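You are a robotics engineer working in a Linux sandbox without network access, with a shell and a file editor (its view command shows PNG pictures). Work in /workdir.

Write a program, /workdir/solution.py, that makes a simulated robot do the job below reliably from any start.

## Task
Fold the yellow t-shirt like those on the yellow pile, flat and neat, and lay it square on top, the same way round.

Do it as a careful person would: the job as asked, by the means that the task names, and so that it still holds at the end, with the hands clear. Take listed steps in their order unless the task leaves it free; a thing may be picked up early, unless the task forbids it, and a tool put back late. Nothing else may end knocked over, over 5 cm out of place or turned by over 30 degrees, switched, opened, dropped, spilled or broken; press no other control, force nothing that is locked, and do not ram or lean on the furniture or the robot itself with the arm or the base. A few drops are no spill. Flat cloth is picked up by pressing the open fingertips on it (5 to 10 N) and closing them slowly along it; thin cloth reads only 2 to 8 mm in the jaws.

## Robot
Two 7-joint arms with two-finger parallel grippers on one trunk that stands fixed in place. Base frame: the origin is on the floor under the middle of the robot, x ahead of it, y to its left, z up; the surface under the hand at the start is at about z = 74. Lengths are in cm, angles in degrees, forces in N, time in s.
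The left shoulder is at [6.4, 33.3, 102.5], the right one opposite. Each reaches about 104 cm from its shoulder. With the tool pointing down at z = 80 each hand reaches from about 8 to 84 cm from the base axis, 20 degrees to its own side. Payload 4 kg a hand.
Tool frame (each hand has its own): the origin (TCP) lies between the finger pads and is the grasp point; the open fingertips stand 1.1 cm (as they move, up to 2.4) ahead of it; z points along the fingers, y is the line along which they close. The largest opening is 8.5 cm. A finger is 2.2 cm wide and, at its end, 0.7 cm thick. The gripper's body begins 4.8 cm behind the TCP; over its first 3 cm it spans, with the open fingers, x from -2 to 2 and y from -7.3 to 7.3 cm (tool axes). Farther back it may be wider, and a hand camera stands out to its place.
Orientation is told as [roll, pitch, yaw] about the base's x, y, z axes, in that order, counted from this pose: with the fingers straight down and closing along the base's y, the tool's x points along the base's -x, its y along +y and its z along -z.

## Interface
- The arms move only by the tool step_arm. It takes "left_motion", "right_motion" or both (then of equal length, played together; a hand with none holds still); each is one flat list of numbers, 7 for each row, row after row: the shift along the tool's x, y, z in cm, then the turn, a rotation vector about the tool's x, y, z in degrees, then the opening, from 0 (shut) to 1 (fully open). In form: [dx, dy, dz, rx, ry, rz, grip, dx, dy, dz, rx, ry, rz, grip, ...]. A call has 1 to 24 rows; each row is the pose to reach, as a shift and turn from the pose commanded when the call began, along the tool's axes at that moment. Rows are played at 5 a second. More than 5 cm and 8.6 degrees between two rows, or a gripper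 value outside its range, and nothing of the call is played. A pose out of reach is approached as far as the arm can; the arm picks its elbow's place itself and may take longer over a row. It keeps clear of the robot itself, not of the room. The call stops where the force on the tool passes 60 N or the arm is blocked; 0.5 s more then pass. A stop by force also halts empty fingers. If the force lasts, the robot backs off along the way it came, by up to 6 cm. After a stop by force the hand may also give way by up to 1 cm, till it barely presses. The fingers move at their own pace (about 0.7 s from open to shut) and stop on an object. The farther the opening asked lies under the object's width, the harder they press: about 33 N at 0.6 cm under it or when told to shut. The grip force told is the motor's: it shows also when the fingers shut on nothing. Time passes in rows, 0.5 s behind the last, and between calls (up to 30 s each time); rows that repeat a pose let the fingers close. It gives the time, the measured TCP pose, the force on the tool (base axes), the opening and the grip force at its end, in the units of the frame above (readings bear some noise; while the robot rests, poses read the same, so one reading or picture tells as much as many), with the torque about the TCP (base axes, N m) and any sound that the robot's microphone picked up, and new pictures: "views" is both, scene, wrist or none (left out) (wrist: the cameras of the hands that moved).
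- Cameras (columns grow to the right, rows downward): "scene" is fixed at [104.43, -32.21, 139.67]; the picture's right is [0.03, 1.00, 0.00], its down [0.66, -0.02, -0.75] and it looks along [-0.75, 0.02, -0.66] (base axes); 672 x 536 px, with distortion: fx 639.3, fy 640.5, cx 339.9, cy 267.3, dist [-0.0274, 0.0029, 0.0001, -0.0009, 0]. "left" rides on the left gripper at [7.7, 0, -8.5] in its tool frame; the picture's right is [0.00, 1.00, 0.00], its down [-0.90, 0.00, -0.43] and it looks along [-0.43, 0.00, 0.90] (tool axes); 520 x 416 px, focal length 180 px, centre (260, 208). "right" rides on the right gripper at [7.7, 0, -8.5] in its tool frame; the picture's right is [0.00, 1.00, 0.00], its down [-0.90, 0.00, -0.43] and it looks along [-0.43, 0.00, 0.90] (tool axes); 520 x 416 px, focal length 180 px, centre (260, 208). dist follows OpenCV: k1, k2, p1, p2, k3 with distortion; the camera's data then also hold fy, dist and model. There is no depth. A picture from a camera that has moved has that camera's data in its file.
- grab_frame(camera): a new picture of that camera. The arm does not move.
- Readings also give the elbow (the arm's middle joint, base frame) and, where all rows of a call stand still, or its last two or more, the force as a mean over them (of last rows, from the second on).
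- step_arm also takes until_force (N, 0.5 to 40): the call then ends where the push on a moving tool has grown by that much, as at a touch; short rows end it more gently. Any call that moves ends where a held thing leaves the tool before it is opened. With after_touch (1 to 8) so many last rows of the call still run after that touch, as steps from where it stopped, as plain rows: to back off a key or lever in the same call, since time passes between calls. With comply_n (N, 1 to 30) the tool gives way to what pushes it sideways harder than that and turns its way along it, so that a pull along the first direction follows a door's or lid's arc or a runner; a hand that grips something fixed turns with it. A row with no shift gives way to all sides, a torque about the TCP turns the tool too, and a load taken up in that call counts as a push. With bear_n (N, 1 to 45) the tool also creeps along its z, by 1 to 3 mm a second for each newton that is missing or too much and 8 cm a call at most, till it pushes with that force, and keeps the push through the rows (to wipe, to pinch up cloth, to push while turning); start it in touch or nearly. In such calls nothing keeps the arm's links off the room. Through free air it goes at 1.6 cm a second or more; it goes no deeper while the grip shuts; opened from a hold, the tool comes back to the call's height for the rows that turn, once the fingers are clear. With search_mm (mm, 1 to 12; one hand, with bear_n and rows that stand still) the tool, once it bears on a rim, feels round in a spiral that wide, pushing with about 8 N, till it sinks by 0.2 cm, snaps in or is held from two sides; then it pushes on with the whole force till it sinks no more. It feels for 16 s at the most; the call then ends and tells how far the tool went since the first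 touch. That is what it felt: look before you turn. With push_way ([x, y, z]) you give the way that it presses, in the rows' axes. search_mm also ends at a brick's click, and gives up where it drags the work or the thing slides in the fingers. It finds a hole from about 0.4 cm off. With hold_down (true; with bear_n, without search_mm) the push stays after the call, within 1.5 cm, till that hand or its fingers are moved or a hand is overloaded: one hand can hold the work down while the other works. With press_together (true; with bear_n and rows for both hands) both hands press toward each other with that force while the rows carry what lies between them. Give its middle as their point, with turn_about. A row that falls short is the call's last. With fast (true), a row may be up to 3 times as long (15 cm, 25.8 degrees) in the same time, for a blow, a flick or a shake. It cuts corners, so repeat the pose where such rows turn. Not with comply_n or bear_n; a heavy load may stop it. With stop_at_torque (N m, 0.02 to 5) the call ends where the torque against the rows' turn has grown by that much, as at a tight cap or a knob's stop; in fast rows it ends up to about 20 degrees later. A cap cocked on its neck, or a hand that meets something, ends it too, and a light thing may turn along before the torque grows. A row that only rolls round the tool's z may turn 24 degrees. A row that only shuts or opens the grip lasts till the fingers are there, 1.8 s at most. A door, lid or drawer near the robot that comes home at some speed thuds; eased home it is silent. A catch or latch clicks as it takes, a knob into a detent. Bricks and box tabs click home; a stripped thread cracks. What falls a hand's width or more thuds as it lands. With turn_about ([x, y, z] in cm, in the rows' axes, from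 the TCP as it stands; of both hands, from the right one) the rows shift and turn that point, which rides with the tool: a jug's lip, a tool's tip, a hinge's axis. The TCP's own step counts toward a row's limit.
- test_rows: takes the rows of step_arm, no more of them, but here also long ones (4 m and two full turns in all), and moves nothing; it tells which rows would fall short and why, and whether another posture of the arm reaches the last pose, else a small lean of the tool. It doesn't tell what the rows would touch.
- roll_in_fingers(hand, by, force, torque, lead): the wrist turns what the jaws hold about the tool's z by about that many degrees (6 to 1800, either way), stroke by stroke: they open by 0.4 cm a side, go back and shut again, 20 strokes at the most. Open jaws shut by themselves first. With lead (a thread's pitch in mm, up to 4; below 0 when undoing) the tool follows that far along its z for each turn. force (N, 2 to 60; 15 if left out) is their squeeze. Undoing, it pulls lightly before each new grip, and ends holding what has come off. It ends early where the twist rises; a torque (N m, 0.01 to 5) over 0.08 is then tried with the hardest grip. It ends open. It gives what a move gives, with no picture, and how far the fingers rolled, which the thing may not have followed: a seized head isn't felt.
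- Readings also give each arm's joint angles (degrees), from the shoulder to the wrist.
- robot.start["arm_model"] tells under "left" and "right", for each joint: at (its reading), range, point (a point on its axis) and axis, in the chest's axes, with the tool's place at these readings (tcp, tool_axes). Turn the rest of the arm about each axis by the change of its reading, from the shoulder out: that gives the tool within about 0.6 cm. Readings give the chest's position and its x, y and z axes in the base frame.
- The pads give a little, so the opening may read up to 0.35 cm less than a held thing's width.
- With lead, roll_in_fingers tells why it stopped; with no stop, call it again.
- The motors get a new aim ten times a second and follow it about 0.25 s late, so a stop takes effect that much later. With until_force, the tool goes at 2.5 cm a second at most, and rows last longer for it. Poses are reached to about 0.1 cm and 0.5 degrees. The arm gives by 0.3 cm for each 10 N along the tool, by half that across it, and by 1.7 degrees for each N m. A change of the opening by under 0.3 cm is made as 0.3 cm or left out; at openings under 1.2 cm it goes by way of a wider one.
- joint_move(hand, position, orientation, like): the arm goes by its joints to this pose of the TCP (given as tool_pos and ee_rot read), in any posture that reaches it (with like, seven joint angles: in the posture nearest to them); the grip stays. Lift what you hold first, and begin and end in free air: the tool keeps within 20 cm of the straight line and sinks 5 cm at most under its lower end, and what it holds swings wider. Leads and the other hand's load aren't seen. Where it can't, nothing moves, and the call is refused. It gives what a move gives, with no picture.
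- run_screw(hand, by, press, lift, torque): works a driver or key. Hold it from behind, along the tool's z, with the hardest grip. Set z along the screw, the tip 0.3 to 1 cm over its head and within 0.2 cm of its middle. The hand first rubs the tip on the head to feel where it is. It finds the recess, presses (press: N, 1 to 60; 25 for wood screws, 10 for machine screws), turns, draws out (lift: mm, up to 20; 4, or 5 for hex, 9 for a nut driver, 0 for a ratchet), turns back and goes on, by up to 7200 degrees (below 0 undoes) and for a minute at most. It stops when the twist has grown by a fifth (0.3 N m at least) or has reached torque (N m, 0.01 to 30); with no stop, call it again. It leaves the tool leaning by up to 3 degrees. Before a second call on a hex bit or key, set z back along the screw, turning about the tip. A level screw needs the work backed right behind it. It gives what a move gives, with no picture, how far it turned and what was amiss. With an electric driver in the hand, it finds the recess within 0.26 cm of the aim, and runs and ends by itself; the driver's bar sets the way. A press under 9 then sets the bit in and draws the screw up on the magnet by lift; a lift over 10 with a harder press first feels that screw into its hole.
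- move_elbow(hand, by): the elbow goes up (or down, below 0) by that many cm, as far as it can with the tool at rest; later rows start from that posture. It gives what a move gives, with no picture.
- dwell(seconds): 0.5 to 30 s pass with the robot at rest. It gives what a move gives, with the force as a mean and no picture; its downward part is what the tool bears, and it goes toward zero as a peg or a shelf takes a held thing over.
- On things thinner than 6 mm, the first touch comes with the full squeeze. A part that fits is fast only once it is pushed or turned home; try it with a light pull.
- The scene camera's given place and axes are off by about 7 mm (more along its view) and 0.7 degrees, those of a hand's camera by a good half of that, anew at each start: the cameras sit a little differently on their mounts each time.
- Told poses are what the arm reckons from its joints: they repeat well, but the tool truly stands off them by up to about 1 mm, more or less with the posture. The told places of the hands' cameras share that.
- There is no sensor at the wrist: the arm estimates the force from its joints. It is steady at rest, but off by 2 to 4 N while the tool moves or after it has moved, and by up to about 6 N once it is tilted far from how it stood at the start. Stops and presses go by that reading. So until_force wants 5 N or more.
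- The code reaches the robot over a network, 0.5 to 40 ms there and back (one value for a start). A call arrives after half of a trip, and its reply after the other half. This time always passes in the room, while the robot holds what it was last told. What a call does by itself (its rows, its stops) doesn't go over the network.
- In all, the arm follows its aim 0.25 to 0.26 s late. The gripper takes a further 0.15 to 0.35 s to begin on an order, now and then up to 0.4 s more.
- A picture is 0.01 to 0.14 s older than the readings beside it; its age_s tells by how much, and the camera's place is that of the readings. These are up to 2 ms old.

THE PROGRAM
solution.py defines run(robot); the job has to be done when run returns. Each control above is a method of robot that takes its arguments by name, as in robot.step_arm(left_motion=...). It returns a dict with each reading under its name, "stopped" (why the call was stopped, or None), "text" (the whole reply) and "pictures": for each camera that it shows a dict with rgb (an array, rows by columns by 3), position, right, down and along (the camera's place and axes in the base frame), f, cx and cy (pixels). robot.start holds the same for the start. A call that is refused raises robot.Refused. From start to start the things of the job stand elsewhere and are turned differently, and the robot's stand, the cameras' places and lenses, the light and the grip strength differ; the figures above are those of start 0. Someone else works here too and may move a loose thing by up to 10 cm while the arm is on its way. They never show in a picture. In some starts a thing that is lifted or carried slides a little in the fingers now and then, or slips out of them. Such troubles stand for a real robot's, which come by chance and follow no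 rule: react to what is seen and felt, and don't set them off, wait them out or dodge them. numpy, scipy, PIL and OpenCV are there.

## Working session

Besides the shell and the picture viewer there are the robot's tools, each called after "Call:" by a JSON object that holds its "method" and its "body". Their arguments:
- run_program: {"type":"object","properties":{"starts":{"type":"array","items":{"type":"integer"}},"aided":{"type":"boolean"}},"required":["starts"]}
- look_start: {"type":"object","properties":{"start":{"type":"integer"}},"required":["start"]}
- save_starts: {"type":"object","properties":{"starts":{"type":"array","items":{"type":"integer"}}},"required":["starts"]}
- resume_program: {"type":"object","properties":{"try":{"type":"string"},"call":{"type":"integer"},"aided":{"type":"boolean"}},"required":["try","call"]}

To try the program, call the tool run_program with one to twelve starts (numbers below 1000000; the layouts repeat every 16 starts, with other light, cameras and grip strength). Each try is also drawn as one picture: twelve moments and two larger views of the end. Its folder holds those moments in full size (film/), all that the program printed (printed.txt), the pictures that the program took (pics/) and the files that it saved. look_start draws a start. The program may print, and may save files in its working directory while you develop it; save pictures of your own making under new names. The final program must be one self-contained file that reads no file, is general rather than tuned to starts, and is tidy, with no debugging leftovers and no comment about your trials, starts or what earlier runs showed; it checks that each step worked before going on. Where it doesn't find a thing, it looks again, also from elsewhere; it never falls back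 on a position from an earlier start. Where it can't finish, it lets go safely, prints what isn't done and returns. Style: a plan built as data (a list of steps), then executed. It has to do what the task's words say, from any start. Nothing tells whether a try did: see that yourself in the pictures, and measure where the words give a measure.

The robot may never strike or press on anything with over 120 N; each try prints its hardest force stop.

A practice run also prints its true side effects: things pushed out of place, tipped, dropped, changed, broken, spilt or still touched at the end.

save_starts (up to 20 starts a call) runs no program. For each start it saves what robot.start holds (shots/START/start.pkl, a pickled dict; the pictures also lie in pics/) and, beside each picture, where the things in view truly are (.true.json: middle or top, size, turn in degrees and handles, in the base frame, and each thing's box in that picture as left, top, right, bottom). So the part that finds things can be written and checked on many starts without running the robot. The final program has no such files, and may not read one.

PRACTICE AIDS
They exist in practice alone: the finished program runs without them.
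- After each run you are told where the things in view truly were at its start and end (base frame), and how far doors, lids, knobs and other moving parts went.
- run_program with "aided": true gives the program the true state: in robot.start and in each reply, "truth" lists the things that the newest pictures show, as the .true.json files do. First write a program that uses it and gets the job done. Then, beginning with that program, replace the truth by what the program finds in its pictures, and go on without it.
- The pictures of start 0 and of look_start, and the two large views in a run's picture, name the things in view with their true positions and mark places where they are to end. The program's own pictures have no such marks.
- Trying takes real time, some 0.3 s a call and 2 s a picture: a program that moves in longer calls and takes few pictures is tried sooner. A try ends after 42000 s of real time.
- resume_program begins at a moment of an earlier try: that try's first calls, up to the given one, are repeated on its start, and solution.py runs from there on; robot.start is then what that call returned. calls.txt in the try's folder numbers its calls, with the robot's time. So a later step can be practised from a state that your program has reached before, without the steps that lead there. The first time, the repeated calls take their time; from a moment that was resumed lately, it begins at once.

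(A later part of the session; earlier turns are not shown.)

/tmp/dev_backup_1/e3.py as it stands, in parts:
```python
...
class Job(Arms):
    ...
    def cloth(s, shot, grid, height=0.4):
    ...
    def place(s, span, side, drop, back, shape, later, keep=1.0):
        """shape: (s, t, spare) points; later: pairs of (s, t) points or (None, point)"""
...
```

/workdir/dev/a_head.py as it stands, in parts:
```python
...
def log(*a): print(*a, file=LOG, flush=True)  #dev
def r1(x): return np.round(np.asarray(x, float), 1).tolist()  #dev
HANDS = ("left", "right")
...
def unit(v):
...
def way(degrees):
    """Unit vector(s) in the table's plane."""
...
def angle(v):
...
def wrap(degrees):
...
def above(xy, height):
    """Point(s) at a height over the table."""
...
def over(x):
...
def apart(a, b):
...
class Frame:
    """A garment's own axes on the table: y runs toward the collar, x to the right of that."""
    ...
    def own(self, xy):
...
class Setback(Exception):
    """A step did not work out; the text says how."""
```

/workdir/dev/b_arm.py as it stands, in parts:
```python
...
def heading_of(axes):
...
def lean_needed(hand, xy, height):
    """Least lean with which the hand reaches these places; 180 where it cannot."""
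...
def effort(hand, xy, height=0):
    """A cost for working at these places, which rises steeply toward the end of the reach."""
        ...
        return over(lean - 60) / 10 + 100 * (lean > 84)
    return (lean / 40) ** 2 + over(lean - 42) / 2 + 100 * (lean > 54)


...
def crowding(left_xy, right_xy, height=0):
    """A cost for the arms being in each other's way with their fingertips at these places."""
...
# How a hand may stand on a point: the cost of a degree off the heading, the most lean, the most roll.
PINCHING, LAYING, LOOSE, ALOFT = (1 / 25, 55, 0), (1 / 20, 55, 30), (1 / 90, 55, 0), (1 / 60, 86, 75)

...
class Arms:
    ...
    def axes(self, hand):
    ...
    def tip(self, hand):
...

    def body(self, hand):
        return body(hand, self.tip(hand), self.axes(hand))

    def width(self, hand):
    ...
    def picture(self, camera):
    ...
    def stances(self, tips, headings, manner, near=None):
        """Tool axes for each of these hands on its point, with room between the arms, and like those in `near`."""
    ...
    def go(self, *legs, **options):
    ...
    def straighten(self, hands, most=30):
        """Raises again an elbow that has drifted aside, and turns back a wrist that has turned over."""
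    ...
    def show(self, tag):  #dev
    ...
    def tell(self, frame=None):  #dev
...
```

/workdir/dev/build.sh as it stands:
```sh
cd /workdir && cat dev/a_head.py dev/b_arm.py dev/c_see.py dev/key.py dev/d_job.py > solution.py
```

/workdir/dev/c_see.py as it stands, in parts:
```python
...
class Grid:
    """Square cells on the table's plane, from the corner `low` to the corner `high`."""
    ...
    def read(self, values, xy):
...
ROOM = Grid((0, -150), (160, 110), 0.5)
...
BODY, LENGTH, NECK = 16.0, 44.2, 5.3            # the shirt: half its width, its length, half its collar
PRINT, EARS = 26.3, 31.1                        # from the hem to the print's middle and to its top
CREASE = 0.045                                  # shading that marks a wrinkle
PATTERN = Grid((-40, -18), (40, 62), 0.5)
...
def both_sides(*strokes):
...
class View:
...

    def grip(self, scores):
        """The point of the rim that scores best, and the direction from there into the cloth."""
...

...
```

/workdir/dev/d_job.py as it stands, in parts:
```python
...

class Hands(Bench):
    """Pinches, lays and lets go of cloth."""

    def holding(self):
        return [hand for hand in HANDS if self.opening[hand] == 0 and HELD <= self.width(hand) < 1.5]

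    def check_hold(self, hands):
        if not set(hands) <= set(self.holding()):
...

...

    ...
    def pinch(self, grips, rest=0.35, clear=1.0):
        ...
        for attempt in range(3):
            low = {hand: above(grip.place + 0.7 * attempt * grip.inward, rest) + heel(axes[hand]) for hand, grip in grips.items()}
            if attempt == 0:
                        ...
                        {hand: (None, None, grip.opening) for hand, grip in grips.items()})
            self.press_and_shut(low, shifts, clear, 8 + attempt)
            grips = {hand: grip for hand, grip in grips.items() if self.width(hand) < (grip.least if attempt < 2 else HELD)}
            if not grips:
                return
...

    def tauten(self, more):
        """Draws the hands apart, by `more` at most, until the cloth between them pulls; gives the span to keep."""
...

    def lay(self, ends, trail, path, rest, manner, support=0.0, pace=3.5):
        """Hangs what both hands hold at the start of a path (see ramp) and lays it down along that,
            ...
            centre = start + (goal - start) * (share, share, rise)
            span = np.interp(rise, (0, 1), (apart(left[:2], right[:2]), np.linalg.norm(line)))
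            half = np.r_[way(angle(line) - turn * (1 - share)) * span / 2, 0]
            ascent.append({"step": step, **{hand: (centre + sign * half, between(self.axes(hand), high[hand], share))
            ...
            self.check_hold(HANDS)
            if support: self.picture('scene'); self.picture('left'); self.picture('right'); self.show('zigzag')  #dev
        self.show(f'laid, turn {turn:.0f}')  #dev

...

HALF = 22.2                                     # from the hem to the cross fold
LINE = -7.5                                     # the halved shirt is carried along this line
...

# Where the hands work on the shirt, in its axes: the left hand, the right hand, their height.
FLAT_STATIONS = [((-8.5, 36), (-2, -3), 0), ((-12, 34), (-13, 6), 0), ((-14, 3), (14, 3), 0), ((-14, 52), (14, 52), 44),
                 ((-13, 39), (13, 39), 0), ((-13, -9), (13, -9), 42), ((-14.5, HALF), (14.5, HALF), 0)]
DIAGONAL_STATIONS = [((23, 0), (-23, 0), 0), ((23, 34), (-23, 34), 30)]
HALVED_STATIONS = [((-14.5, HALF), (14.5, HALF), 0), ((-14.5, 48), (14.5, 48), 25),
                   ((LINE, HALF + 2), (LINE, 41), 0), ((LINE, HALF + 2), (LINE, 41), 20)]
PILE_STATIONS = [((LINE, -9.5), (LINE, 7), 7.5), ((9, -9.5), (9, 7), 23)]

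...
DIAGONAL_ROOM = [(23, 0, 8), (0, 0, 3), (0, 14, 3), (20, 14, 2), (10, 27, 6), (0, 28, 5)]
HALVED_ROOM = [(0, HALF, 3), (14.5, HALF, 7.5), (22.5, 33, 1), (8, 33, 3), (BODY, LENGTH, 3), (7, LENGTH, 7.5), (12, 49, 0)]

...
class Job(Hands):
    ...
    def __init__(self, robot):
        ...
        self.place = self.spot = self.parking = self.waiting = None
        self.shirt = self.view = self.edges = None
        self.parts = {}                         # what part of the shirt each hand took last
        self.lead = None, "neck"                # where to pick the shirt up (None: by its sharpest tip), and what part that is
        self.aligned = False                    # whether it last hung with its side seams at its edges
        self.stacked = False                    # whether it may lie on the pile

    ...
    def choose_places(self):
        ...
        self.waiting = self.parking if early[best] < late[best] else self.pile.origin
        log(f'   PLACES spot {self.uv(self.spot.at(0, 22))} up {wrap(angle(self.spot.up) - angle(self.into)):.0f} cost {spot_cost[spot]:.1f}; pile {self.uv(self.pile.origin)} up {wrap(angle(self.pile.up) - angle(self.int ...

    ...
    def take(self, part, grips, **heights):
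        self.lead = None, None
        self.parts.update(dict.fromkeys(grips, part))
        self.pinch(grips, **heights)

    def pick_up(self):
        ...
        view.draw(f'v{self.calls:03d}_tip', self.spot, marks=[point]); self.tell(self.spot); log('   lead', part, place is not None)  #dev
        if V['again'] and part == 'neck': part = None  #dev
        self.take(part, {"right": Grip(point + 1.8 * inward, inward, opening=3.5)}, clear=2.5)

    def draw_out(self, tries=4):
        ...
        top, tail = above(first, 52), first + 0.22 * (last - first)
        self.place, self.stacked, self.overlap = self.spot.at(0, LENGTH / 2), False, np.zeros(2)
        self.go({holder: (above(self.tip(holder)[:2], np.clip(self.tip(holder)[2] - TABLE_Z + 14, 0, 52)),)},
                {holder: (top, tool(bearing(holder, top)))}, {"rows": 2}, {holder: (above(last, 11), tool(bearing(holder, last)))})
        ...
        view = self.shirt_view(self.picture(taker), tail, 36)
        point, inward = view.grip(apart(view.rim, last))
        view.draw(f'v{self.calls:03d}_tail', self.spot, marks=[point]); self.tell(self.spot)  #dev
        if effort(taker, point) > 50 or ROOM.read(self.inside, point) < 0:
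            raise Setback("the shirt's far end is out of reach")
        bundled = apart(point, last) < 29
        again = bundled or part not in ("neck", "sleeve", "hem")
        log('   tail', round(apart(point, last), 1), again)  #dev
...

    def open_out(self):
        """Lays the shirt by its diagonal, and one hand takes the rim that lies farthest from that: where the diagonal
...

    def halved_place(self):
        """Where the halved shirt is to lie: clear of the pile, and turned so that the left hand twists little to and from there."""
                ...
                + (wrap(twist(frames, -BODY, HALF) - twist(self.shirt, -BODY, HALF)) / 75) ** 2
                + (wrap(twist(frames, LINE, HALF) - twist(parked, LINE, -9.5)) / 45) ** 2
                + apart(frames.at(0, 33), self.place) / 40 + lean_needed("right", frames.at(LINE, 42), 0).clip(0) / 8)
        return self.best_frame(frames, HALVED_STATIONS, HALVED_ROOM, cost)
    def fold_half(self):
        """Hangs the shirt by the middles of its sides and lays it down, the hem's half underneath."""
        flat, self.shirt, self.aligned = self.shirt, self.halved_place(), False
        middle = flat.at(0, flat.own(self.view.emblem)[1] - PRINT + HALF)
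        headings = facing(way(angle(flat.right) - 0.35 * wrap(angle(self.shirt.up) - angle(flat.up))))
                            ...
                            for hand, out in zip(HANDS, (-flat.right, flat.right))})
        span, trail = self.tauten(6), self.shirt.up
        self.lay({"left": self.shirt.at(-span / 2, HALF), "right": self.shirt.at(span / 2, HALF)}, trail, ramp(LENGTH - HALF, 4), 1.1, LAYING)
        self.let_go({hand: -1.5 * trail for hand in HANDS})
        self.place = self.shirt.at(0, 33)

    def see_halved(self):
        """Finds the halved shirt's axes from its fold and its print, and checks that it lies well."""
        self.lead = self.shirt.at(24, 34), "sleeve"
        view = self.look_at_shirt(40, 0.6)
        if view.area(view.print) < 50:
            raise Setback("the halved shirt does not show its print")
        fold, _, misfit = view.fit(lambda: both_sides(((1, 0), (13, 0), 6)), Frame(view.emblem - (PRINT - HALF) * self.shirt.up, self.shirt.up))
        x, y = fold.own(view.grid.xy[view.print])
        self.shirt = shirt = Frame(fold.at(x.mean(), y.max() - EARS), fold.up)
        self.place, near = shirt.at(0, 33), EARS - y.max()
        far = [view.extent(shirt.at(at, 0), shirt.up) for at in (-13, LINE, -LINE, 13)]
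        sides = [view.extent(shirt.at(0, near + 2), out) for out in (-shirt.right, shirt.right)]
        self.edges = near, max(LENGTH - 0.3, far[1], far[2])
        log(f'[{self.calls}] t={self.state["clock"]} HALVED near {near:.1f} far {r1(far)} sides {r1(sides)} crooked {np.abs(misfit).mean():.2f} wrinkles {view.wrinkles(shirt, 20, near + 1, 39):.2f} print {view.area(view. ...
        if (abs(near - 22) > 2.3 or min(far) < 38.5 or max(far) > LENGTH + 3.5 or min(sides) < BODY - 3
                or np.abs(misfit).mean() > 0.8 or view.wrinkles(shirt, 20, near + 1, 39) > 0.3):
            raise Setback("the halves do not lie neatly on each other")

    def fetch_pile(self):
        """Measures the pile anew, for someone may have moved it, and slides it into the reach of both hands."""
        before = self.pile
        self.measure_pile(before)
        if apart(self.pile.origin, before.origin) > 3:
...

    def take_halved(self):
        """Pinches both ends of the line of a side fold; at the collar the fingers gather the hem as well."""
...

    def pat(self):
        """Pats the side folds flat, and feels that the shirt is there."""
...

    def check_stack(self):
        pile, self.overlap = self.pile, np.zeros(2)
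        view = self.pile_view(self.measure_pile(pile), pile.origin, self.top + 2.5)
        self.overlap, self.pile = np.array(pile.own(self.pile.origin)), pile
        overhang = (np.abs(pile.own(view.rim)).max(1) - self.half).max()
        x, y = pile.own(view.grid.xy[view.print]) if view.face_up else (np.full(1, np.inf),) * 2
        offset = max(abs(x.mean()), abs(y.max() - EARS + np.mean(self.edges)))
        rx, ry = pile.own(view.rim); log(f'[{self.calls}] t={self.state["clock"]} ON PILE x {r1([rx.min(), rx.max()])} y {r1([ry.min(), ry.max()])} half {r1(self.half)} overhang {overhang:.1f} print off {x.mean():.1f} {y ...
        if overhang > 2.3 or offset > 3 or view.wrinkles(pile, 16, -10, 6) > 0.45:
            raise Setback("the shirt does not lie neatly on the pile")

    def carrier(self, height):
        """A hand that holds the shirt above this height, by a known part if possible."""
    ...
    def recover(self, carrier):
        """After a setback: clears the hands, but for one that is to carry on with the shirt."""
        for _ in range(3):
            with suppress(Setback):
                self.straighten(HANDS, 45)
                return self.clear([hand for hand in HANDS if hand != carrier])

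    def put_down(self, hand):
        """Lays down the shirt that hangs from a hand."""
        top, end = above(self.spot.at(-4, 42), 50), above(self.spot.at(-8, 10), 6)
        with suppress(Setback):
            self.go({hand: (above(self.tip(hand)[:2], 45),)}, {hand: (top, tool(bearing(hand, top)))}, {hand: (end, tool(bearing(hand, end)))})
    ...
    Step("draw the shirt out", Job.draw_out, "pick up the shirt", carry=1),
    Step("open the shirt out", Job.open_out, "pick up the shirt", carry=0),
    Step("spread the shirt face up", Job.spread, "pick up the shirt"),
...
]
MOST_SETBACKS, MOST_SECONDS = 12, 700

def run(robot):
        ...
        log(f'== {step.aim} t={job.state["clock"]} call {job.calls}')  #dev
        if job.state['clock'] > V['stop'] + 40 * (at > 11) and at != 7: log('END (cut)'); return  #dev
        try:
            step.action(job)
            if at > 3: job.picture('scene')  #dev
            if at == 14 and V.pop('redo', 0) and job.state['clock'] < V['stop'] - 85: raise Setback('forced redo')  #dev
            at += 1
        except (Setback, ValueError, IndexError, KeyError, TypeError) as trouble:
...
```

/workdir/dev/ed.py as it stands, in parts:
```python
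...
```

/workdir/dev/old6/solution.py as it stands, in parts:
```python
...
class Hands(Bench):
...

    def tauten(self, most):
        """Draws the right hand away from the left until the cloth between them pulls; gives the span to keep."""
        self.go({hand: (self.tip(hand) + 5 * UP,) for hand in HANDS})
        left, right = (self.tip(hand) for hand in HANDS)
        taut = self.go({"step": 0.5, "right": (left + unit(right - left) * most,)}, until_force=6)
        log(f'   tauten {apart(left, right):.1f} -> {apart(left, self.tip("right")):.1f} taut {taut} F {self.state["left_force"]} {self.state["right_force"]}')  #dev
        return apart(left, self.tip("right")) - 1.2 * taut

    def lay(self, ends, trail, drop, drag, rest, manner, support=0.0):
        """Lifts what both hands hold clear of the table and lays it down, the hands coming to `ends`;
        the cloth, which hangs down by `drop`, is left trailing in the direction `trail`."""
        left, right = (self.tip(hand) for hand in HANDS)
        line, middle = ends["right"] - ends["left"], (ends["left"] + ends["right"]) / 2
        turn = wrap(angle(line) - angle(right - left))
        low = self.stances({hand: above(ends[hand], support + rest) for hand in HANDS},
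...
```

View /workdir/pics/v.png

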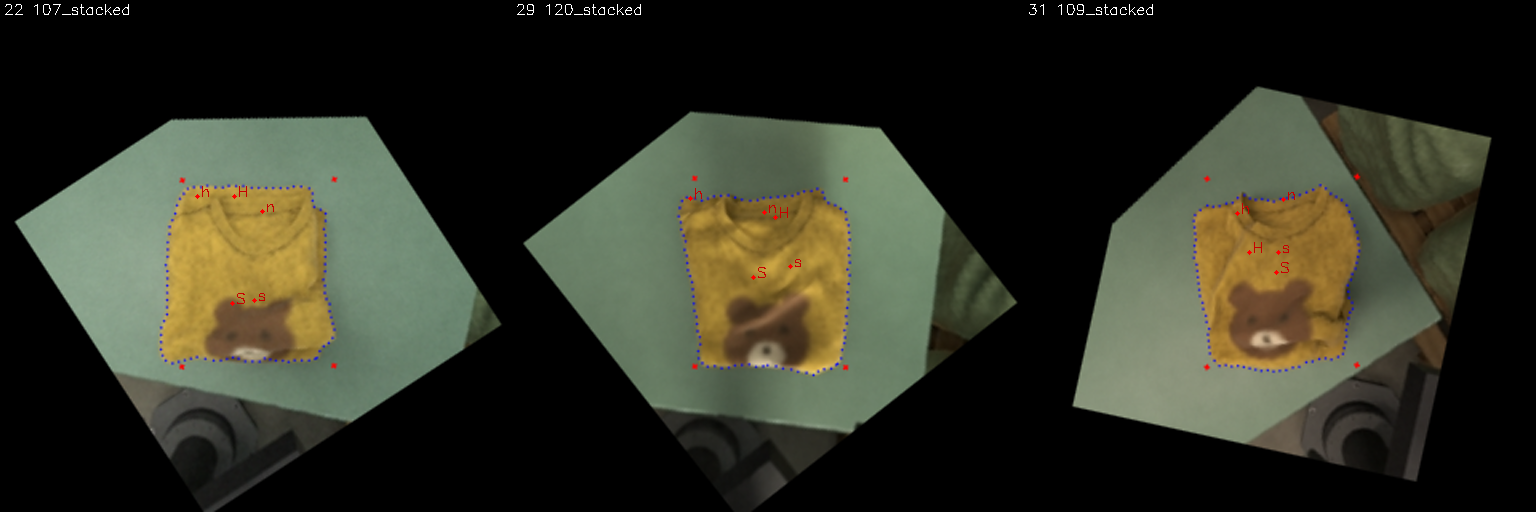

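```bash
cd /workdir
python3 - <<'E'
exec(open('dev/ed.py').read())
edit('dev/b_arm.py',
('''    return (lean / 40) ** 2 + over(lean - 42) / 2 + 100 * (lean > 54)''','''    return (lean / 40) ** 2 + over(lean - 42 - height) / 2 + 100 * (lean > 54 + height)'''),
('''PINCHING, LAYING, LOOSE, ALOFT = (1 / 25, 55, 0), (1 / 20, 55, 30), (1 / 90, 55, 0), (1 / 60, 86, 75)''',
'''PINCHING, LOOSE, ALOFT = (1 / 25, 55, 0), (1 / 90, 55, 0), (1 / 60, 86, 75)
LAYING, STACKING = (1 / 20, 55, 30), (1 / 25, 65, 15)'''),
('''    def body(self, hand):''','''    def span(self):
        return apart(self.tip("left")[:2], self.tip("right")[:2])

    def body(self, hand):'''))
edit('dev/c_see.py',
('''    def grip(self, scores):''','''    def collar(self, frame):
        """How far to the right of the frame's axis the collar's dark seam has its middle."""
        dark = cv2.GaussianBlur(self.light, (0, 0), 2.4) - self.light
        shifts = Grid((-4, -2.5), (4.1, 2.1), 0.25).xy.reshape(-1, 2)
        seams = frame.at(*np.moveaxis(shifts[:, None] + SEAM, -1, 0))
        return shifts[np.argmax(self.grid.read(dark, seams).clip(-0.05, 0.08).mean(1) - np.abs(shifts[:, 0]) / 1000), 0]

    def grip(self, scores):'''),
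('''CREASE = 0.045 ''','''SEAM = way(np.arange(-170, -9, 4)) * (5.9, 6.6) + (0, 43)   # round the collar's front
CREASE = 0.045 '''))
f='dev/d_job.py'
edit(f,
('''class Hands(Bench):
    """Pinches, lays and lets go of cloth."""
''','''class Hands(Bench):
    """Pinches, lays and lets go of cloth."""

    def __init__(self, robot):
        super().__init__(robot)
        self.taken = {}                         # each hand's pose just after its last pinch
'''),
('''            self.press_and_shut(low, shifts, clear, 8 + attempt)
''','''            self.press_and_shut(low, shifts, clear, 8 + attempt)
            self.taken.update({hand: (self.tip(hand), axes[hand]) for hand in grips})
'''),
('0.7 * attempt * grip.inward','0.5 * attempt * grip.inward'))
cut(f,'    def tauten(self, more):','    def lay(self, ends','''    def tauten(self, most):
        """Draws the hands apart, to this span at most, until the cloth pulls, and eases off again."""
        def at(span):
            return {hand: (above(middle + sign * span / 2 * line, 11),) for hand, sign in zip(HANDS, (-1, 1))}

        left, right = (self.tip(hand)[:2] for hand in HANDS)
        middle, line = (left + right) / 2, unit(right - left)
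        self.go(at(self.span()))
        taut = self.go({"step": 0.3, **at(max(most, self.span() + 1))}, until_force=5)
        log(f'   tauten {apart(left, right):.1f} -> {self.span():.1f} of {most:.1f} taut {taut} F {self.state["left_force"]} {self.state["right_force"]} w {self.width("left")} {self.width("right")}')  #dev
        self.go(at(self.span() - 1 - 0.8 * taut))
        self.check_hold(HANDS)

''')
edit(f,
('''            span = np.interp(rise, (0, 1), (apart(left[:2], right[:2]), np.linalg.norm(line)))
''','''            span = np.linalg.norm(line) if share == 1 else min(self.span(), np.linalg.norm(line) - 0.8)
'''),
('''            if support: self.picture('scene'); self.picture('left'); self.picture('right'); self.show('zigzag')  #dev
''','''            if support: self.picture('scene'); self.picture('left'); self.picture('right'); self.show('on pile')  #dev
            else: log('   F', self.state['left_force'], self.state['right_force'], 'w', self.width('left'), self.width('right'), 'span', round(self.span(), 1))  #dev
'''))
cut(f,'HALF = 22.2 ','# Where the hands work on','''HALF = 23.3                                     # from the hem to where the sides are held for the cross fold
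RIGHT, LEFT = 7.8, -6.9                         # the lines along which the halved shirt is held for its side folds
PATS = [(6.3, -5.5), (6.3, 4.5), (-6.3, 4.5), (-6.3, -5.5)]

# Parts of the shirt: how far from the hem they are held, how far apart at most, and what hangs lowest from them.
LEVEL = {"hem": 3.5, "shoulder": 39.0, "sleeve": 35.0}
WIDEST = {"hem": 30.5, "shoulder": 30.5, "sleeve": 42.0}
TAIL = {"hem": "sleeve", "waist": "sleeve", "sleeve": "hem", "shoulder": "hem", "neck": "hem", None: "hem"}

''')
edit(f,
('''DIAGONAL_STATIONS = [((23, 0), (-23, 0), 0), ((23, 34), (-23, 34), 30)]''','''DIAGONAL_STATIONS = [((22, 0), (-22, 0), 0), ((22, 34), (-22, 34), 30), ((22, 0), (12, 27), 0)]'''),
('''                   ((LINE, HALF + 2), (LINE, 41), 0), ((LINE, HALF + 2), (LINE, 41), 20)]
PILE_STATIONS = [((LINE, -9.5), (LINE, 7), 7.5), ((9, -9.5), (9, 7), 23)]''','''                   ((RIGHT, HALF), (RIGHT, 41), 0), ((RIGHT, HALF), (RIGHT, 41), 20)]
PILE_STATIONS = [((RIGHT, -10), (RIGHT, 8), 8), ((LEFT, -10), (LEFT, 8), 6)]'''),
('''HALVED_ROOM = [(0, HALF, 3), ''','''HALVED_ROOM = [(0, HALF - 3, 3), (BODY, HALF - 3, 2), '''),
('''        self.shirt = self.view = self.edges = None
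''','''        self.shirt = self.view = self.edges = self.collar = self.diagonal = None
'''),
('''        self.aligned = False                    # whether it last hung with its side seams at its edges
''','''        self.holds = []                         # the parts by which it can be laid flatter, best first
        self.lays = 0                           # how often it has been laid so
        self.hem_next = False
'''),
('''lean {lean_needed("left", parked.at(LINE, -9.5)[parking], 7.5)}''','''lean {lean_needed("left", parked.at(RIGHT, -10)[parking], 8)}'''),
('''        self.lead = None, None
        self.parts.update(dict.fromkeys(grips, part))''','''        self.parts.update(dict.fromkeys(grips, part))'''),
('''        if V['again'] and part == 'neck': part = None  #dev
''',''),
('''        self.place, self.stacked, self.overlap = self.spot.at(0, LENGTH / 2), False, np.zeros(2)
''','''        self.place, self.lead, self.lays = self.spot.at(0, LENGTH / 2), (None, None), 0
        self.stacked, self.overlap = False, np.zeros(2)
'''),
('''        point, inward = view.grip(apart(view.rim, last))
''','''        point, inward = view.grip(apart(view.rim, last) - over(effort(taker, view.rim) - 3) - 5 * over(0.5 - ROOM.read(self.inside, view.rim)))
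'''),
('''        if effort(taker, point) > 50 or ROOM.read(self.inside, point) < 0:
            raise Setback("the shirt's far end is out of reach")
        bundled = apart(point, last) < 29
''','''        if effort(taker, point) > 50:
            raise Setback("the shirt's far end is out of reach")
        bundled = apart(point, last) < max(29, apart(view.rim, last).max() - 5)
'''))
cut(f,'    def open_out(self):','    def halved_place(self):','''    def lay_diagonal(self):
        """Lays the shirt down by its diagonal, and the right hand lets go."""
        self.tauten(min(self.span() + 8, 45))
        x, y, turn = (a.ravel() for a in np.meshgrid(np.arange(-14, 23, 3), np.arange(14, 48, 3), np.arange(-70, 31, 10)))
        self.diagonal = frame = self.best_frame(Frame(self.spot.at(x, y), way(angle(-self.spot.up) + turn)), DIAGONAL_STATIONS,
                                                DIAGONAL_ROOM, np.hypot(x - 10, y - 26) / 15 + np.abs(turn + 20) / 30)
        ends = {"left": frame.at(self.span() / 2, 0), "right": frame.at(-self.span() / 2, 0)}
        self.lay(ends, frame.up, ramp(27, 7), 1.3, LOOSE)
        self.let_go({"right": -frame.up})
        self.place, self.lead = frame.at(4, 15), (ends["right"], self.parts["right"])

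    def open_out(self):
        """Takes the rim that lies farthest from the diagonal, and lays the shirt by that and by what the left hand holds.
        Where the diagonal ends at the neck, these are the corners of the hem."""
        frame, held, by_neck = self.diagonal, self.tip("left")[:2], self.parts["right"] == "neck"
        view = self.look_at_shirt(44)
        x, y = frame.own(view.rim)
        point, inward = view.grip(0.94 * y + 0.34 * x - 9 * over(apart(view.rim, held) - 34) - over(effort("right", view.rim) - 3))
        view.draw(f'v{self.calls:03d}_corner', self.spot, marks=[point]); self.tell(self.spot); log('   corner', by_neck, r1(frame.own(point)), round(apart(point, held), 1), 'effort', round(effort('right', point), 1), 'area', round(view.area(view.mask)))  #dev
        self.hem_next = not by_neck
        if not by_neck and view.area(view.mask) > 950:
            return self.clear(["left"])
        if apart(point, held) < 16.5 or frame.own(point)[1] < 12 or ROOM.read(self.inside, point) < 0:
            raise Setback("no second corner shows")
        self.take("hem" if by_neck else None, {"right": Grip(point + 2 * inward, inward, opening=3.5)})
        self.lay_flat("hem")

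    def lay_flat(self, part):
        """Lays the shirt, held by its hem or by its top, on the working place."""
        self.tauten(max(WIDEST[part], self.span() + 3.5))
        y, half = LEVEL[part], self.span() / 2
        trail = self.spot.up if part == "hem" else -self.spot.up
        self.place = self.spot.at(0, LENGTH / 2)
        self.lay({"left": self.spot.at(-half, y), "right": self.spot.at(half, y)}, trail, ramp(max(y + 1.7, LENGTH - y), 8), 0.9, LOOSE)
        self.let_go({hand: -1.5 * trail for hand in HANDS})

    def end_grips(self, part):
        """Grips on the corners of the hem, the shoulders or the sleeves, and a cost for laying the shirt by them."""
        view, grips = self.view, {}
        x, y = self.shirt.own(view.rim)
        for hand, side in zip(HANDS, (-x, x)):
            scores = {"hem": np.minimum(side, BODY + 2) - y, "shoulder": side + 0.75 * y - 3 * over(side - 14.5),
                      "sleeve": side - 0.3 * np.abs(y - 33) - over(26 - y)}[part]
            point, inward = view.grip(scores - 9 * over(1 - ROOM.read(self.inside, view.rim)))
            grips[hand] = Grip(point + 2.3 * inward, inward, facing(self.shirt.right), 3.0)
        left, right = (grips[hand].place for hand in HANDS)
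        return grips, (effort("left", left) / 3 + effort("right", right) / 3 + 3 * max(crowding(left, right, height) for height in (0, 11))
                       + over(20 - apart(left, right)) + over(abs(wrap(angle(right - left) - angle(self.spot.right))) - 110))

    def lies_flat(self, misfit, slack):
        """Whether the shirt lies spread and face up."""
        view, upper = self.view, flat_shape()[1] > 15
        log(f'[{self.calls}] t={self.state["clock"]} FLAT top {np.abs(misfit[upper]).mean():.2f} max {np.abs(misfit[upper]).max():.1f} low {np.abs(misfit[~upper]).mean():.2f} wrinkles {view.wrinkles(self.shirt, 2 * BODY, 20, 39):.2f} area {view.area(view.mask):.0f} print {view.area(view.print):.0f} at {r1(self.shirt.own(view.emblem))} collar {view.collar(self.shirt)} middle {r1(self.spot.own(self.shirt.at(0, 22)))} turn {wrap(angle(self.shirt.up) - angle(self.spot.up)):.0f} slack {slack:.2f}'); view.draw(f'v{self.calls:03d}_flat', self.shirt, flat_shape()); self.tell(self.shirt)  #dev
        return view.area(view.print) > 76 and abs(wrap(angle(self.shirt.up) - angle(self.spot.up))) < 45 and slack > max(
            np.abs(misfit[upper]).mean() / 0.45, np.abs(misfit[upper]).max() / 1.3, np.abs(misfit[~upper]).mean() / 0.9,
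            apart(self.shirt.at(0, PRINT), view.emblem) / 1.3, view.wrinkles(self.shirt, 2 * BODY, 20, 39) / 0.2)

    def see_open(self):
        """Looks whether the shirt lies flat, and if not, by what it can be laid flatter or else picked up."""
        view, self.holds = self.look_at_shirt(), []
        self.shirt, misfit = view.fit_spread(self.spot.up)
        self.place, area = view.centre, view.area(view.mask)
        self.lead = (self.shirt.at(6.5 if view.face_up else -6.5, 43), "neck") if area > 880 else (None, None)
        if self.lies_flat(misfit, 1 + 0.15 * self.lays):
            return
        if area < 880 or area > 1100 and not view.face_up:
            raise Setback("the shirt does not lie open and face up")
        left, right = (grip.place for grip in self.end_grips("shoulder")[0].values())
        top = "shoulder" if apart(left, right) > (20 if self.lays == 0 else 22) else "sleeve"
        parts = ("hem", top) if self.hem_next else (top, "hem")
        self.holds = [part for part in parts[:1 if self.lays else 2] if self.end_grips(part)[1] < 9]
        log('   holds', [(p, round(self.end_grips(p)[1], 1), r1([self.shirt.own(g.place) for g in self.end_grips(p)[0].values()])) for p in parts])  #dev
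        if not self.holds or self.lays >= 6:
            raise Setback("the shirt does not come to lie flat")

    def spread(self):
        """Lays the shirt by its top and its hem in turn until it lies flat.
        Only a wide hold at the top brings the side seams to its edges."""
        while self.holds:
            if self.state["clock"] > V['stop']: raise Setback('cut')  #dev
            part, self.lays = self.holds[0], self.lays + 1
            self.take(part, self.end_grips(part)[0])
            self.lay_flat(part)
            self.hem_next = part != "hem" and self.span() > 25
            self.see_open()

''')
edit(f,
('''                + (wrap(twist(frames, LINE, HALF) - twist(parked, LINE, -9.5)) / 45) ** 2
                + apart(frames.at(0, 33), self.place) / 40 + lean_needed("right", frames.at(LINE, 42), 0).clip(0) / 8)''',
'''                + (wrap(twist(frames, RIGHT, HALF) - twist(parked, RIGHT, -10)) / 45) ** 2
                + apart(frames.at(0, 33), self.place) / 40 + lean_needed("right", frames.at(RIGHT, 42), 0).clip(0) / 8)'''),
('''        flat, self.shirt, self.aligned = self.shirt, self.halved_place(), False
''','''        flat, self.shirt, self.hem_next = self.shirt, self.halved_place(), False
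'''),
('''        span, trail = self.tauten(6), self.shirt.up
        self.lay({"left": self.shirt.at(-span / 2, HALF), "right": self.shirt.at(span / 2, HALF)}, trail, ramp(LENGTH - HALF, 4), 1.1, LAYING)
        self.let_go({hand: -1.5 * trail for hand in HANDS})
        self.place = self.shirt.at(0, 33)
''','''        half, trail = self.span() / 2 + 1, self.shirt.up
        self.lay({"left": self.shirt.at(-half, HALF), "right": self.shirt.at(half, HALF)}, trail, ramp(HALF, 4), 1.1, LAYING)
        self.let_go({hand: -1.5 * trail for hand in HANDS})
        self.place = self.shirt.at(0, 33)
'''))
cut(f,'    def see_halved(self):','    def fetch_pile(self):','''    def see_halved(self):
        """Finds the halved shirt's axes from its fold and its print. If it does not lie well, it is opened again by its sleeves."""
        view = self.look_at_shirt(40, 0.6)
        if view.area(view.print) < 50:
            raise Setback("the halved shirt does not show its print")
        fold, _, misfit = view.fit(lambda: both_sides(((1, 0), (13, 0), 6)), Frame(view.emblem - 4.5 * self.shirt.up, self.shirt.up))
        x, y = fold.own(view.grid.xy[view.print])
        self.shirt = shirt = Frame(fold.at(x.mean(), y.max() - EARS), fold.up)
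        self.place, self.collar, near = shirt.at(0, 33), view.collar(shirt), EARS - y.max()
        far = [view.extent(shirt.at(at, 0), shirt.up) for at in (-13, LEFT, RIGHT, 13)]
        sides = [view.extent(shirt.at(0, near + 2), out) for out in (-shirt.right, shirt.right)]
        self.edges = near, max(LENGTH - 0.3, far[1], far[2])
        log(f'[{self.calls}] t={self.state["clock"]} HALVED near {near:.1f} far {r1(far)} sides {r1(sides)} crooked {np.abs(misfit).mean():.2f} wrinkles {view.wrinkles(shirt, 20, near + 1, 39):.2f} print {view.area(view.print):.0f} collar {self.collar}'); view.draw(f'v{self.calls:03d}_halved', shirt, flat_shape()); self.tell(shirt)  #dev
        if (abs(near - 21.7) > 2.2 or min(far) < 38.5 or max(far) > LENGTH + 2.5 or min(sides) < BODY - 3
                or np.abs(misfit).mean() > 0.8 or view.wrinkles(shirt, 20, near + 1, 39) > 0.3):
            grips, cost = self.end_grips("sleeve")
            if cost < 9:
                self.take("sleeve", grips)
                self.lay_flat("sleeve")
            raise Setback("the halves did not lie neatly on each other")

''')
cut(f,'    def take_halved(self):','    def pat(self):','''    def line_ends(self, left_x, right_x):
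        """Both ends of a side fold's line: at the cross fold, and at the shoulder, where the hem lies underneath."""
        near = self.edges[0]
        return self.shirt.at(left_x, near + V['near']), self.shirt.at(right_x, min(2 * near - 1.8, 41.3))

    def take_halved(self):
        """Pinches the line of the right side fold through all layers."""
        self.see_halved()
        shirt, (left, right) = self.shirt, self.line_ends(RIGHT, RIGHT + self.collar)
        planned = self.stances({hand: above(self.pile.at(*at), self.top + 2) for hand, at in zip(HANDS, PILE_STATIONS[0])},
                               {"left": facing(self.pile.up)[:1], "right": facing(self.pile.up)}, STACKING)
        headings = {hand: [heading_of(planned[hand]) + angle(right - left) - angle(self.pile.up)] for hand in HANDS}
        self.take("waist", {"left": Grip(left, shirt.up, headings["left"], 3.6, 0.27),
                            "right": Grip(right, -shirt.up, headings["right"], 4.0, 0.27)}, rest=0.6)
        self.parts["right"] = None

    def fold_right(self):
        """Lays the shirt on the pile from the left, so that its right side comes to lie under it."""
        levels = np.array([self.shirt.own(self.tip(hand)[:2])[1] for hand in HANDS]) - np.mean(self.edges)
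        log('   held at', r1([self.shirt.own(self.tip(h)[:2]) for h in HANDS]), 'middle', round(np.mean(self.edges), 1))  #dev
        self.stacked = True
        self.lay({hand: self.pile.at(RIGHT - 0.8, y) for hand, y in zip(HANDS, levels)}, -self.pile.right,
                 [(27, 24), (19, 18)], 2.0, STACKING, self.top, 2.5)
        self.let_go({hand: V['stroke'] * self.pile.right for hand in HANDS})

    def find_on_pile(self, view):
        """Finds the shirt's axes on the pile, and gives how far its print and collar lie from their places."""
        if not view.face_up:
            raise Setback("the shirt's print does not show on the pile")
        x, y = self.pile.own(view.grid.xy[view.print])
        self.shirt = Frame(self.pile.at(x.mean(), y.max() - EARS), self.pile.up)
        self.collar = view.collar(self.shirt)
        rx, ry = self.pile.own(view.rim); log(f'[{self.calls}] t={self.state["clock"]} ON PILE x {r1([rx.min(), rx.max()])} y {r1([ry.min(), ry.max()])} half {r1(self.half)} print off {x.mean():.1f} {y.max() - EARS + np.mean(self.edges):.1f} collar {x.mean() + self.collar:.1f} area {view.area(view.print):.0f} wrinkles {view.wrinkles(self.pile, 16, -10, 6):.2f} overlap {r1(self.overlap)}'); view.draw(f'v{self.calls:03d}_stacked', Frame(self.pile.at(0, -20), self.pile.up), (CORNERS * self.half + (0, 20)).T); self.picture('scene'); self.tell(self.pile); self.picture('left')  #dev
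        return max(abs(x.mean()), abs(x.mean() + self.collar), abs(y.max() - EARS + np.mean(self.edges)))

    def check_right(self):
        view = self.pile_view(self.look(self.pile.origin, self.top + 34), self.pile.origin, self.top + 1.2)
        if hasattr(self.robot, 'world'): self.shirt = Frame(self.pile.at(0, -33), self.pile.up); return  #dev
        x = self.pile.own(view.rim)[0]
        if self.find_on_pile(view) > 3.5 or x.max() > self.half[0] + 3 or x.min() > -self.half[0] - 1.5:
            raise Setback("the shirt's face does not lie on the pile with its left side hanging over")

    def fold_left(self):
        """Pinches the line of the left side fold, raises it until that side hangs free, and lays it back."""
        pile, x = self.pile, LEFT + (V['open'] - 3) / 2 - self.pile.own(self.shirt.origin)[0]
        self.take(None, {hand: Grip(place, pile.right, facing(pile.up), V['open'], 0.27) for hand, place in zip(HANDS, self.line_ends(x, x))},
                  rest=self.top + 0.6, clear=2)
        log('   held at', r1([pile.own(self.tip(h)[:2]) for h in HANDS]))  #dev
        self.lay({hand: pile.at(LEFT + 0.8 + (V['open'] - 3) / 2, pile.own(self.tip(hand)[:2])[1]) for hand in HANDS}, pile.right,
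                 V['path'], 2.0, STACKING, self.top, 2.5)
        self.let_go({hand: -V['stroke'] * pile.right for hand in HANDS})

''')
cut(f,'    def check_stack(self):','    def carrier(self','''    def check_stack(self):
        pile, self.overlap = self.pile, np.zeros(2)
        view = self.pile_view(self.measure_pile(pile), pile.origin, self.top + 2.5)
        self.overlap, self.pile = np.array(pile.own(self.pile.origin)), pile
        if hasattr(self.robot, 'world'): return  #dev
        overhang = (np.abs(pile.own(view.rim)).max(1) - self.half).max()
        if self.find_on_pile(view) > 3 or overhang > 2.3 or view.wrinkles(pile, 16, -10, 6) > 0.45:
            raise Setback("the shirt does not lie neatly on the pile")

''')
edit(f,
('''        """After a setback: clears the hands, but for one that is to carry on with the shirt."""
        for _ in range(3):
            with suppress(Setback):
                self.straighten(HANDS, 45)
''','''        """After a setback: clears the hands, but for one that is to carry on with the shirt."""
        back = {hand: self.taken[hand] for hand in self.holding()
                if hand in self.taken and 3 < apart(self.tip(hand), self.taken[hand][0]) < 22}
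        if back and not carrier:
            with suppress(Setback):
                self.go(back)
        for _ in range(3):
            with suppress(Setback):
                self.straighten(HANDS, 45)
'''))
cut(f,'    Step("open the shirt out"','MOST_SETBACKS, MOST','''    Step("lay the shirt by its diagonal", Job.lay_diagonal, "pick up the shirt", carry=0),
    Step("open the shirt out", Job.open_out, "pick up the shirt"),
    Step("see how the shirt lies", Job.see_open, "pick up the shirt"),
    Step("spread the shirt", Job.spread, "see how the shirt lies"),
    Step("fold the shirt in half", Job.fold_half, "see how the shirt lies"),
    Step("check the halved shirt", Job.see_halved, "see how the shirt lies"),
    Step("bring the pile in reach of both hands", Job.fetch_pile, "bring the pile in reach of both hands"),
    Step("take the halved shirt", Job.take_halved, "check the halved shirt"),
    Step("lay the shirt on the pile with its right side under", Job.fold_right, "check the first side fold", carry=12),
    Step("check the first side fold", Job.check_right, "clear the working place"),
    Step("fold the left side under", Job.fold_left, "check the first side fold", carry=np.inf),
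    Step("pat the shirt flat", Job.pat, "clear the working place"),
    Step("check the shirt on the pile", Job.check_stack, "clear the working place"),
    Step("put the pile back", Job.return_pile, "put the pile back"),
]
''')
edit(f,
('''        if job.state['clock'] > V['stop'] + 40 * (at > 11) and at != 7: log('END (cut)'); return  #dev
''','''        if job.state['clock'] > V['stop'] + 25 * (at > 10) + 90 * (13 < at < 19) and at != 8: log('END (cut)'); return  #dev
        if at in (10, 13, 15): import pickle, zlib; open(f'state{job.calls}.z', 'wb').write(zlib.compress(pickle.dumps({k: ((v.origin, v.up, 'F') if isinstance(v, Frame) else v.astype(np.float16) if k in ('room', 'inside') else v) for k, v in vars(job).items() if k not in ('robot', 'shots', 'view', 'state')})))  #dev
'''),
('''            if at == 14 and V.pop('redo', 0) and job.state['clock'] < V['stop'] - 85: raise Setback('forced redo')  #dev
''',''))
E
cat > dev/key.py <<'E'
KEY = {}  #dev
V = {}  #dev
def variants(robot):  #dev
    p = np.array(robot.start['right_tool_pos'][:2]); i = min(KEY.items(), key=lambda q: np.linalg.norm(p - q[0]), default=(0, 0))[1]  #dev
    V.update(stroke=[0.3, 1.5][i % 2], open=[3.0, 3.8][i // 2 % 2], path=[[(13, 13.8), (7.3, 9.3)], [(9, 11.8), (7, 9)]][i % 3 == 2], near=[0.9, 1.4][i // 6 % 2], stop=300)  #dev
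    log('start', i, V)  #dev
E
bash dev/build.sh; time OMP_NUM_THREADS=1 python3 dev/mockrun.py 0 2>&1 | tail -20; cut -c1-200 /tmp/mr/0/log.txt | grep -v "truth\|swing\|done" | tail -70
```

```text
The shirt lies folded on the pile.
0 time 186 calls 150 short 0 gap 15 {}
== see how the shirt lies t=66.5 call 48
[50] t=69.2 FLAT top 0.49 max 1.7 low 0.44 wrinkles 0.02 area 1565 print 98 at [-0.0, 27.3] collar 0.0 middle [-0.4, 24.3] turn 0 slack 1.00
   holds [('shoulder', np.float64(0.4), [[-13.6, 39.1], [13.5, 39.0]]), ('hem', np.float64(0.0), [[-14.1, 1.0], [14.1, 1.1]])]
== spread the shirt t=69.2 call 51
   pinch left at [80.2, -10.0, 74.9] head -55 lean 28 shift 1.4 touch (-0.43, np.float64(10.2)) F 0 15.0 width 0.46 t=75.5
   pinch right at [95.8, -31.8, 75.0] head -19 lean 36 shift 0.7 touch (-0.43, np.float64(10.2)) F 0 15.5 width 0.46 t=75.5
   tauten 27.3 -> 29.1 of 30.8 taut True F [0, 0, 0] [0, 0, 0] w 0.46 0.46
   F [0, 0, 0] [0, 0, 0] w 0.46 0.46 span 27.3
   F [0, 0, 0] [0, 0, 0] w 0.46 0.46 span 27.3
[61] laid, turn -2 t=87.2 
    l: [78.0, -11.1, 75.4] head -52 lean 26 roll 0 F[0, 0, 0] w0.46 q[26, 75, -8, 30, -4, 51, 27] 
    r: [93.7, -33.5, 75.5] head -22 lean 32 roll 0 F[0, 0, 0] w0.46 q[7, 78, 11, 27, 5, 47, -31]
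[64] t=91.0 FLAT top 0.49 max 1.6 low 0.43 wrinkles 0.02 area 1566 print 98 at [-0.1, 27.3] collar 0.0 middle [-0.7, 22.7] turn -1 slack 1.15
   holds [('hem', np.float64(0.0), [[-14.0, 0.9], [14.2, 1.2]]), ('shoulder', np.float64(0.3), [[-13.5, 39.1], [13.6, 38.9]])]
   pinch left at [47.0, -31.8, 74.5] head -56 lean 10 shift 1.1 touch (-0.43, np.float64(11.9)) F 0 15.6 width 0.46 t=97.2
   pinch right at [62.9, -54.5, 74.4] head -56 lean 0 shift 1.1 touch (-0.42, np.float64(10.3)) F 0 13.3 width 0.46 t=97.2
   tauten 27.7 -> 28.3 of 31.2 taut True F [0, 0, 0] [0, 0, 0] w 0.46 0.46
   F [0, 0, 0] [0, 0, 0] w 0.46 0.46 span 26.4
   F [0, 0, 0] [0, 0, 0] w 0.46 0.46 span 26.4
[74] laid, turn -0 t=108.5 
    l: [49.2, -31.8, 75.1] head -56 lean 12 roll 0 F[0, 0, 0] w0.46 q[56, 73, 0, 29, 0, 65, -1] 
    r: [64.4, -53.5, 74.9] head -56 lean 0 roll 0 F[0, 0, 0] w0.46 q[-18, 57, 3, 65, -3, 57, -35]
[77] t=112.4 FLAT top 0.47 max 1.7 low 0.44 wrinkles 0.02 area 1566 print 98 at [-0.2, 27.3] collar 0.0 middle [-0.2, 23.1] turn -1 slack 1.30
== fold the shirt in half t=112.4 call 78
   best frame cost 1.6
   HALVED at [-1.9, 21.6] up 25
   pinch left at [67.0, -18.4, 74.6] head -37 lean 14 shift 0.5 touch (-0.43, np.float64(11.2)) F 0 15.2 width 0.46 t=118.7
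   pinch right at [83.0, -41.8, 74.5] head -37 lean 12 shift 0.5 touch (-0.43, np.float64(11.3)) F 0 15.2 width 0.46 t=118.7
   F [0, 0, 0] [0, 0, 0] w 0.46 0.46 span 30.0
   F [0, 0, 0] [0, 0, 0] w 0.46 0.46 span 30.1
[85] laid, turn -56 t=126.1 
    l: [68.0, -12.6, 75.5] head -93 lean 22 roll -0 F[0, 0, 0] w0.46 q[23, 76, -23, 30, 2, 66, 65] 
    r: [57.7, -40.8, 75.1] head -93 lean 0 roll 0 F[0, 0, 0] w0.46 q[-5, 47, 6, 90, -6, 44, -79]
== check the halved shirt t=128.0 call 87
[89] t=130.4 HALVED near 20.9 far [42.0, 42.2, 42.1, 42.0] sides [15.8, 15.8] crooked 0.06 wrinkles 0.00 print 104 collar 0.0
== bring the pile in reach of both hands t=130.4 call 90
== take the halved shirt t=131.5 call 93
[95] t=132.7 HALVED near 21.1 far [42.2, 42.5, 42.2, 42.1] sides [15.8, 16.0] crooked 0.05 wrinkles 0.00 print 103 collar 0.0
   pinch left at [62.5, -33.9, 75.3] head -20 lean 40 shift 0.0 touch (-0.42, np.float64(4.2)) F 0 11.0 width 0.46 t=138.9
   pinch right at [79.6, -40.1, 74.7] head -20 lean 10 shift 0.0 touch (-0.43, np.float64(4.9)) F 0 9.0 width 0.46 t=138.9
== lay the shirt on the pile with its right side under t=138.9 call 101
   held at [[7.8, 22.6], [7.8, 40.8]] middle 32.5
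[105] on pile t=142.2 
    l: [56.7, -38.4, 104.2] head -63 lean 44 roll 0 F[0, 0, 0] w0.46 q[49, 53, -9, 37, -1, 47, 12] 
    r: [65.0, -54.6, 104.2] head -63 lean 6 roll 0 F[0, 0, 0] w0.46 q[-16, 44, 7, 38, -1, 94, -43]
[109] on pile t=146.1 
    l: [32.7, -50.6, 83.3] head -63 lean 29 roll 15 F[0, 0, 0] w0.46 q[67, 70, -7, 31, -6, 48, -5] 
    r: [40.9, -66.9, 82.2] head -63 lean 0 roll 0 F[0, 0, 0] w0.46 q[-42, 36, 3, 95, -2, 49, -17]
[109] laid, turn -43 t=146.1 
    l: [32.7, -50.6, 83.3] head -63 lean 29 roll 15 F[0, 0, 0] w0.46 q[67, 70, -7, 31, -6, 48, -5] 
    r: [40.9, -66.9, 82.2] head -63 lean 0 roll 0 F[0, 0, 0] w0.46 q[-42, 36, 3, 95, -2, 49, -17]
== check the first side fold t=147.8 call 111
== fold the left side under t=149.7 call 114
   pinch left at [44.9, -44.0, 81.3] head -63 lean 28 shift 1.5 touch (0.55, np.float64(9.0)) F 0 13.9 width 0.46 t=155.9
   pinch right at [52.8, -59.6, 80.8] head -63 lean -2 shift 1.5 touch (0.55, np.float64(9.9)) F 0 13.1 width 0.46 t=155.9
   held at [[-5.4, -10.3], [-5.4, 7.2]]
[123] on pile t=158.4 
    l: [32.6, -50.2, 94.0] head -63 lean 27 roll 30 F[0, 0, 0] w0.46 q[59, 64, -16, 33, -15, 51, -2] 
    r: [40.6, -65.9, 94.0] head -63 lean 0 roll 0 F[0, 0, 0] w0.46 q[-42, 27, 3, 87, -2, 66, -18]
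[127] on pile t=160.7 
    l: [44.2, -44.3, 82.8] head -63 lean 30 roll 0 F[0, 0, 0] w0.46 q[64, 68, 0, 35, 0, 47, -1] 
    r: [52.1, -59.9, 82.3] head -63 lean -2 roll 0 F[0, 0, 0] w0.46 q[-30, 43, 2, 82, -3, 57, -30]
[127] laid, turn -0 t=160.7 
    l: [44.2, -44.3, 82.8] head -63 lean 30 roll 0 F[0, 0, 0] w0.46 q[64, 68, 0, 35, 0, 47, -1] 
    r: [52.1, -59.9, 82.3] head -63 lean -2 roll 0 F[0, 0, 0] w0.46 q[-30, 43, 2, 82, -3, 57, -30]
== pat the shirt flat t=162.4 call 129
   felt [1.4, 1.4, 1.4, 1.4]
== check the shirt on the pile t=184.4 call 146
== put the pile back t=185.8 call 149
END 185.8 []
real	0m30.106s
user	0m28.907s
sys	0m0.547s
```

Call:
{"method": "save_starts", "body": {"starts": [48,49,50,51,53,54,56,57,58,61,62,63]}}

```text
shots/48: start.pkl, pics/000_scene.true.json, pics/000_right.true.json, pics/000_left.true.json
shots/49: start.pkl, pics/000_scene.true.json, pics/000_right.true.json, pics/000_left.true.json
shots/50: start.pkl, pics/000_scene.true.json, pics/000_right.true.json, pics/000_left.true.json
shots/51: start.pkl, pics/000_scene.true.json, pics/000_right.true.json, pics/000_left.true.json
shots/53: start.pkl, pics/000_scene.true.json, pics/000_right.true.json, pics/000_left.true.json
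shots/54: start.pkl, pics/000_scene.true.json, pics/000_right.true.json, pics/000_left.true.json
shots/56: start.pkl, pics/000_scene.true.json, pics/000_right.true.json, pics/000_left.true.json
shots/57: start.pkl, pics/000_scene.true.json, pics/000_right.true.json, pics/000_left.true.json
shots/58: start.pkl, pics/000_scene.true.json, pics/000_right.true.json, pics/000_left.true.json
shots/61: start.pkl, pics/000_scene.true.json, pics/000_right.true.json, pics/000_left.true.json
shots/62: start.pkl, pics/000_scene.true.json, pics/000_right.true.json, pics/000_left.true.json
shots/63: start.pkl, pics/000_scene.true.json, pics/000_right.true.json, pics/000_left.true.json
```

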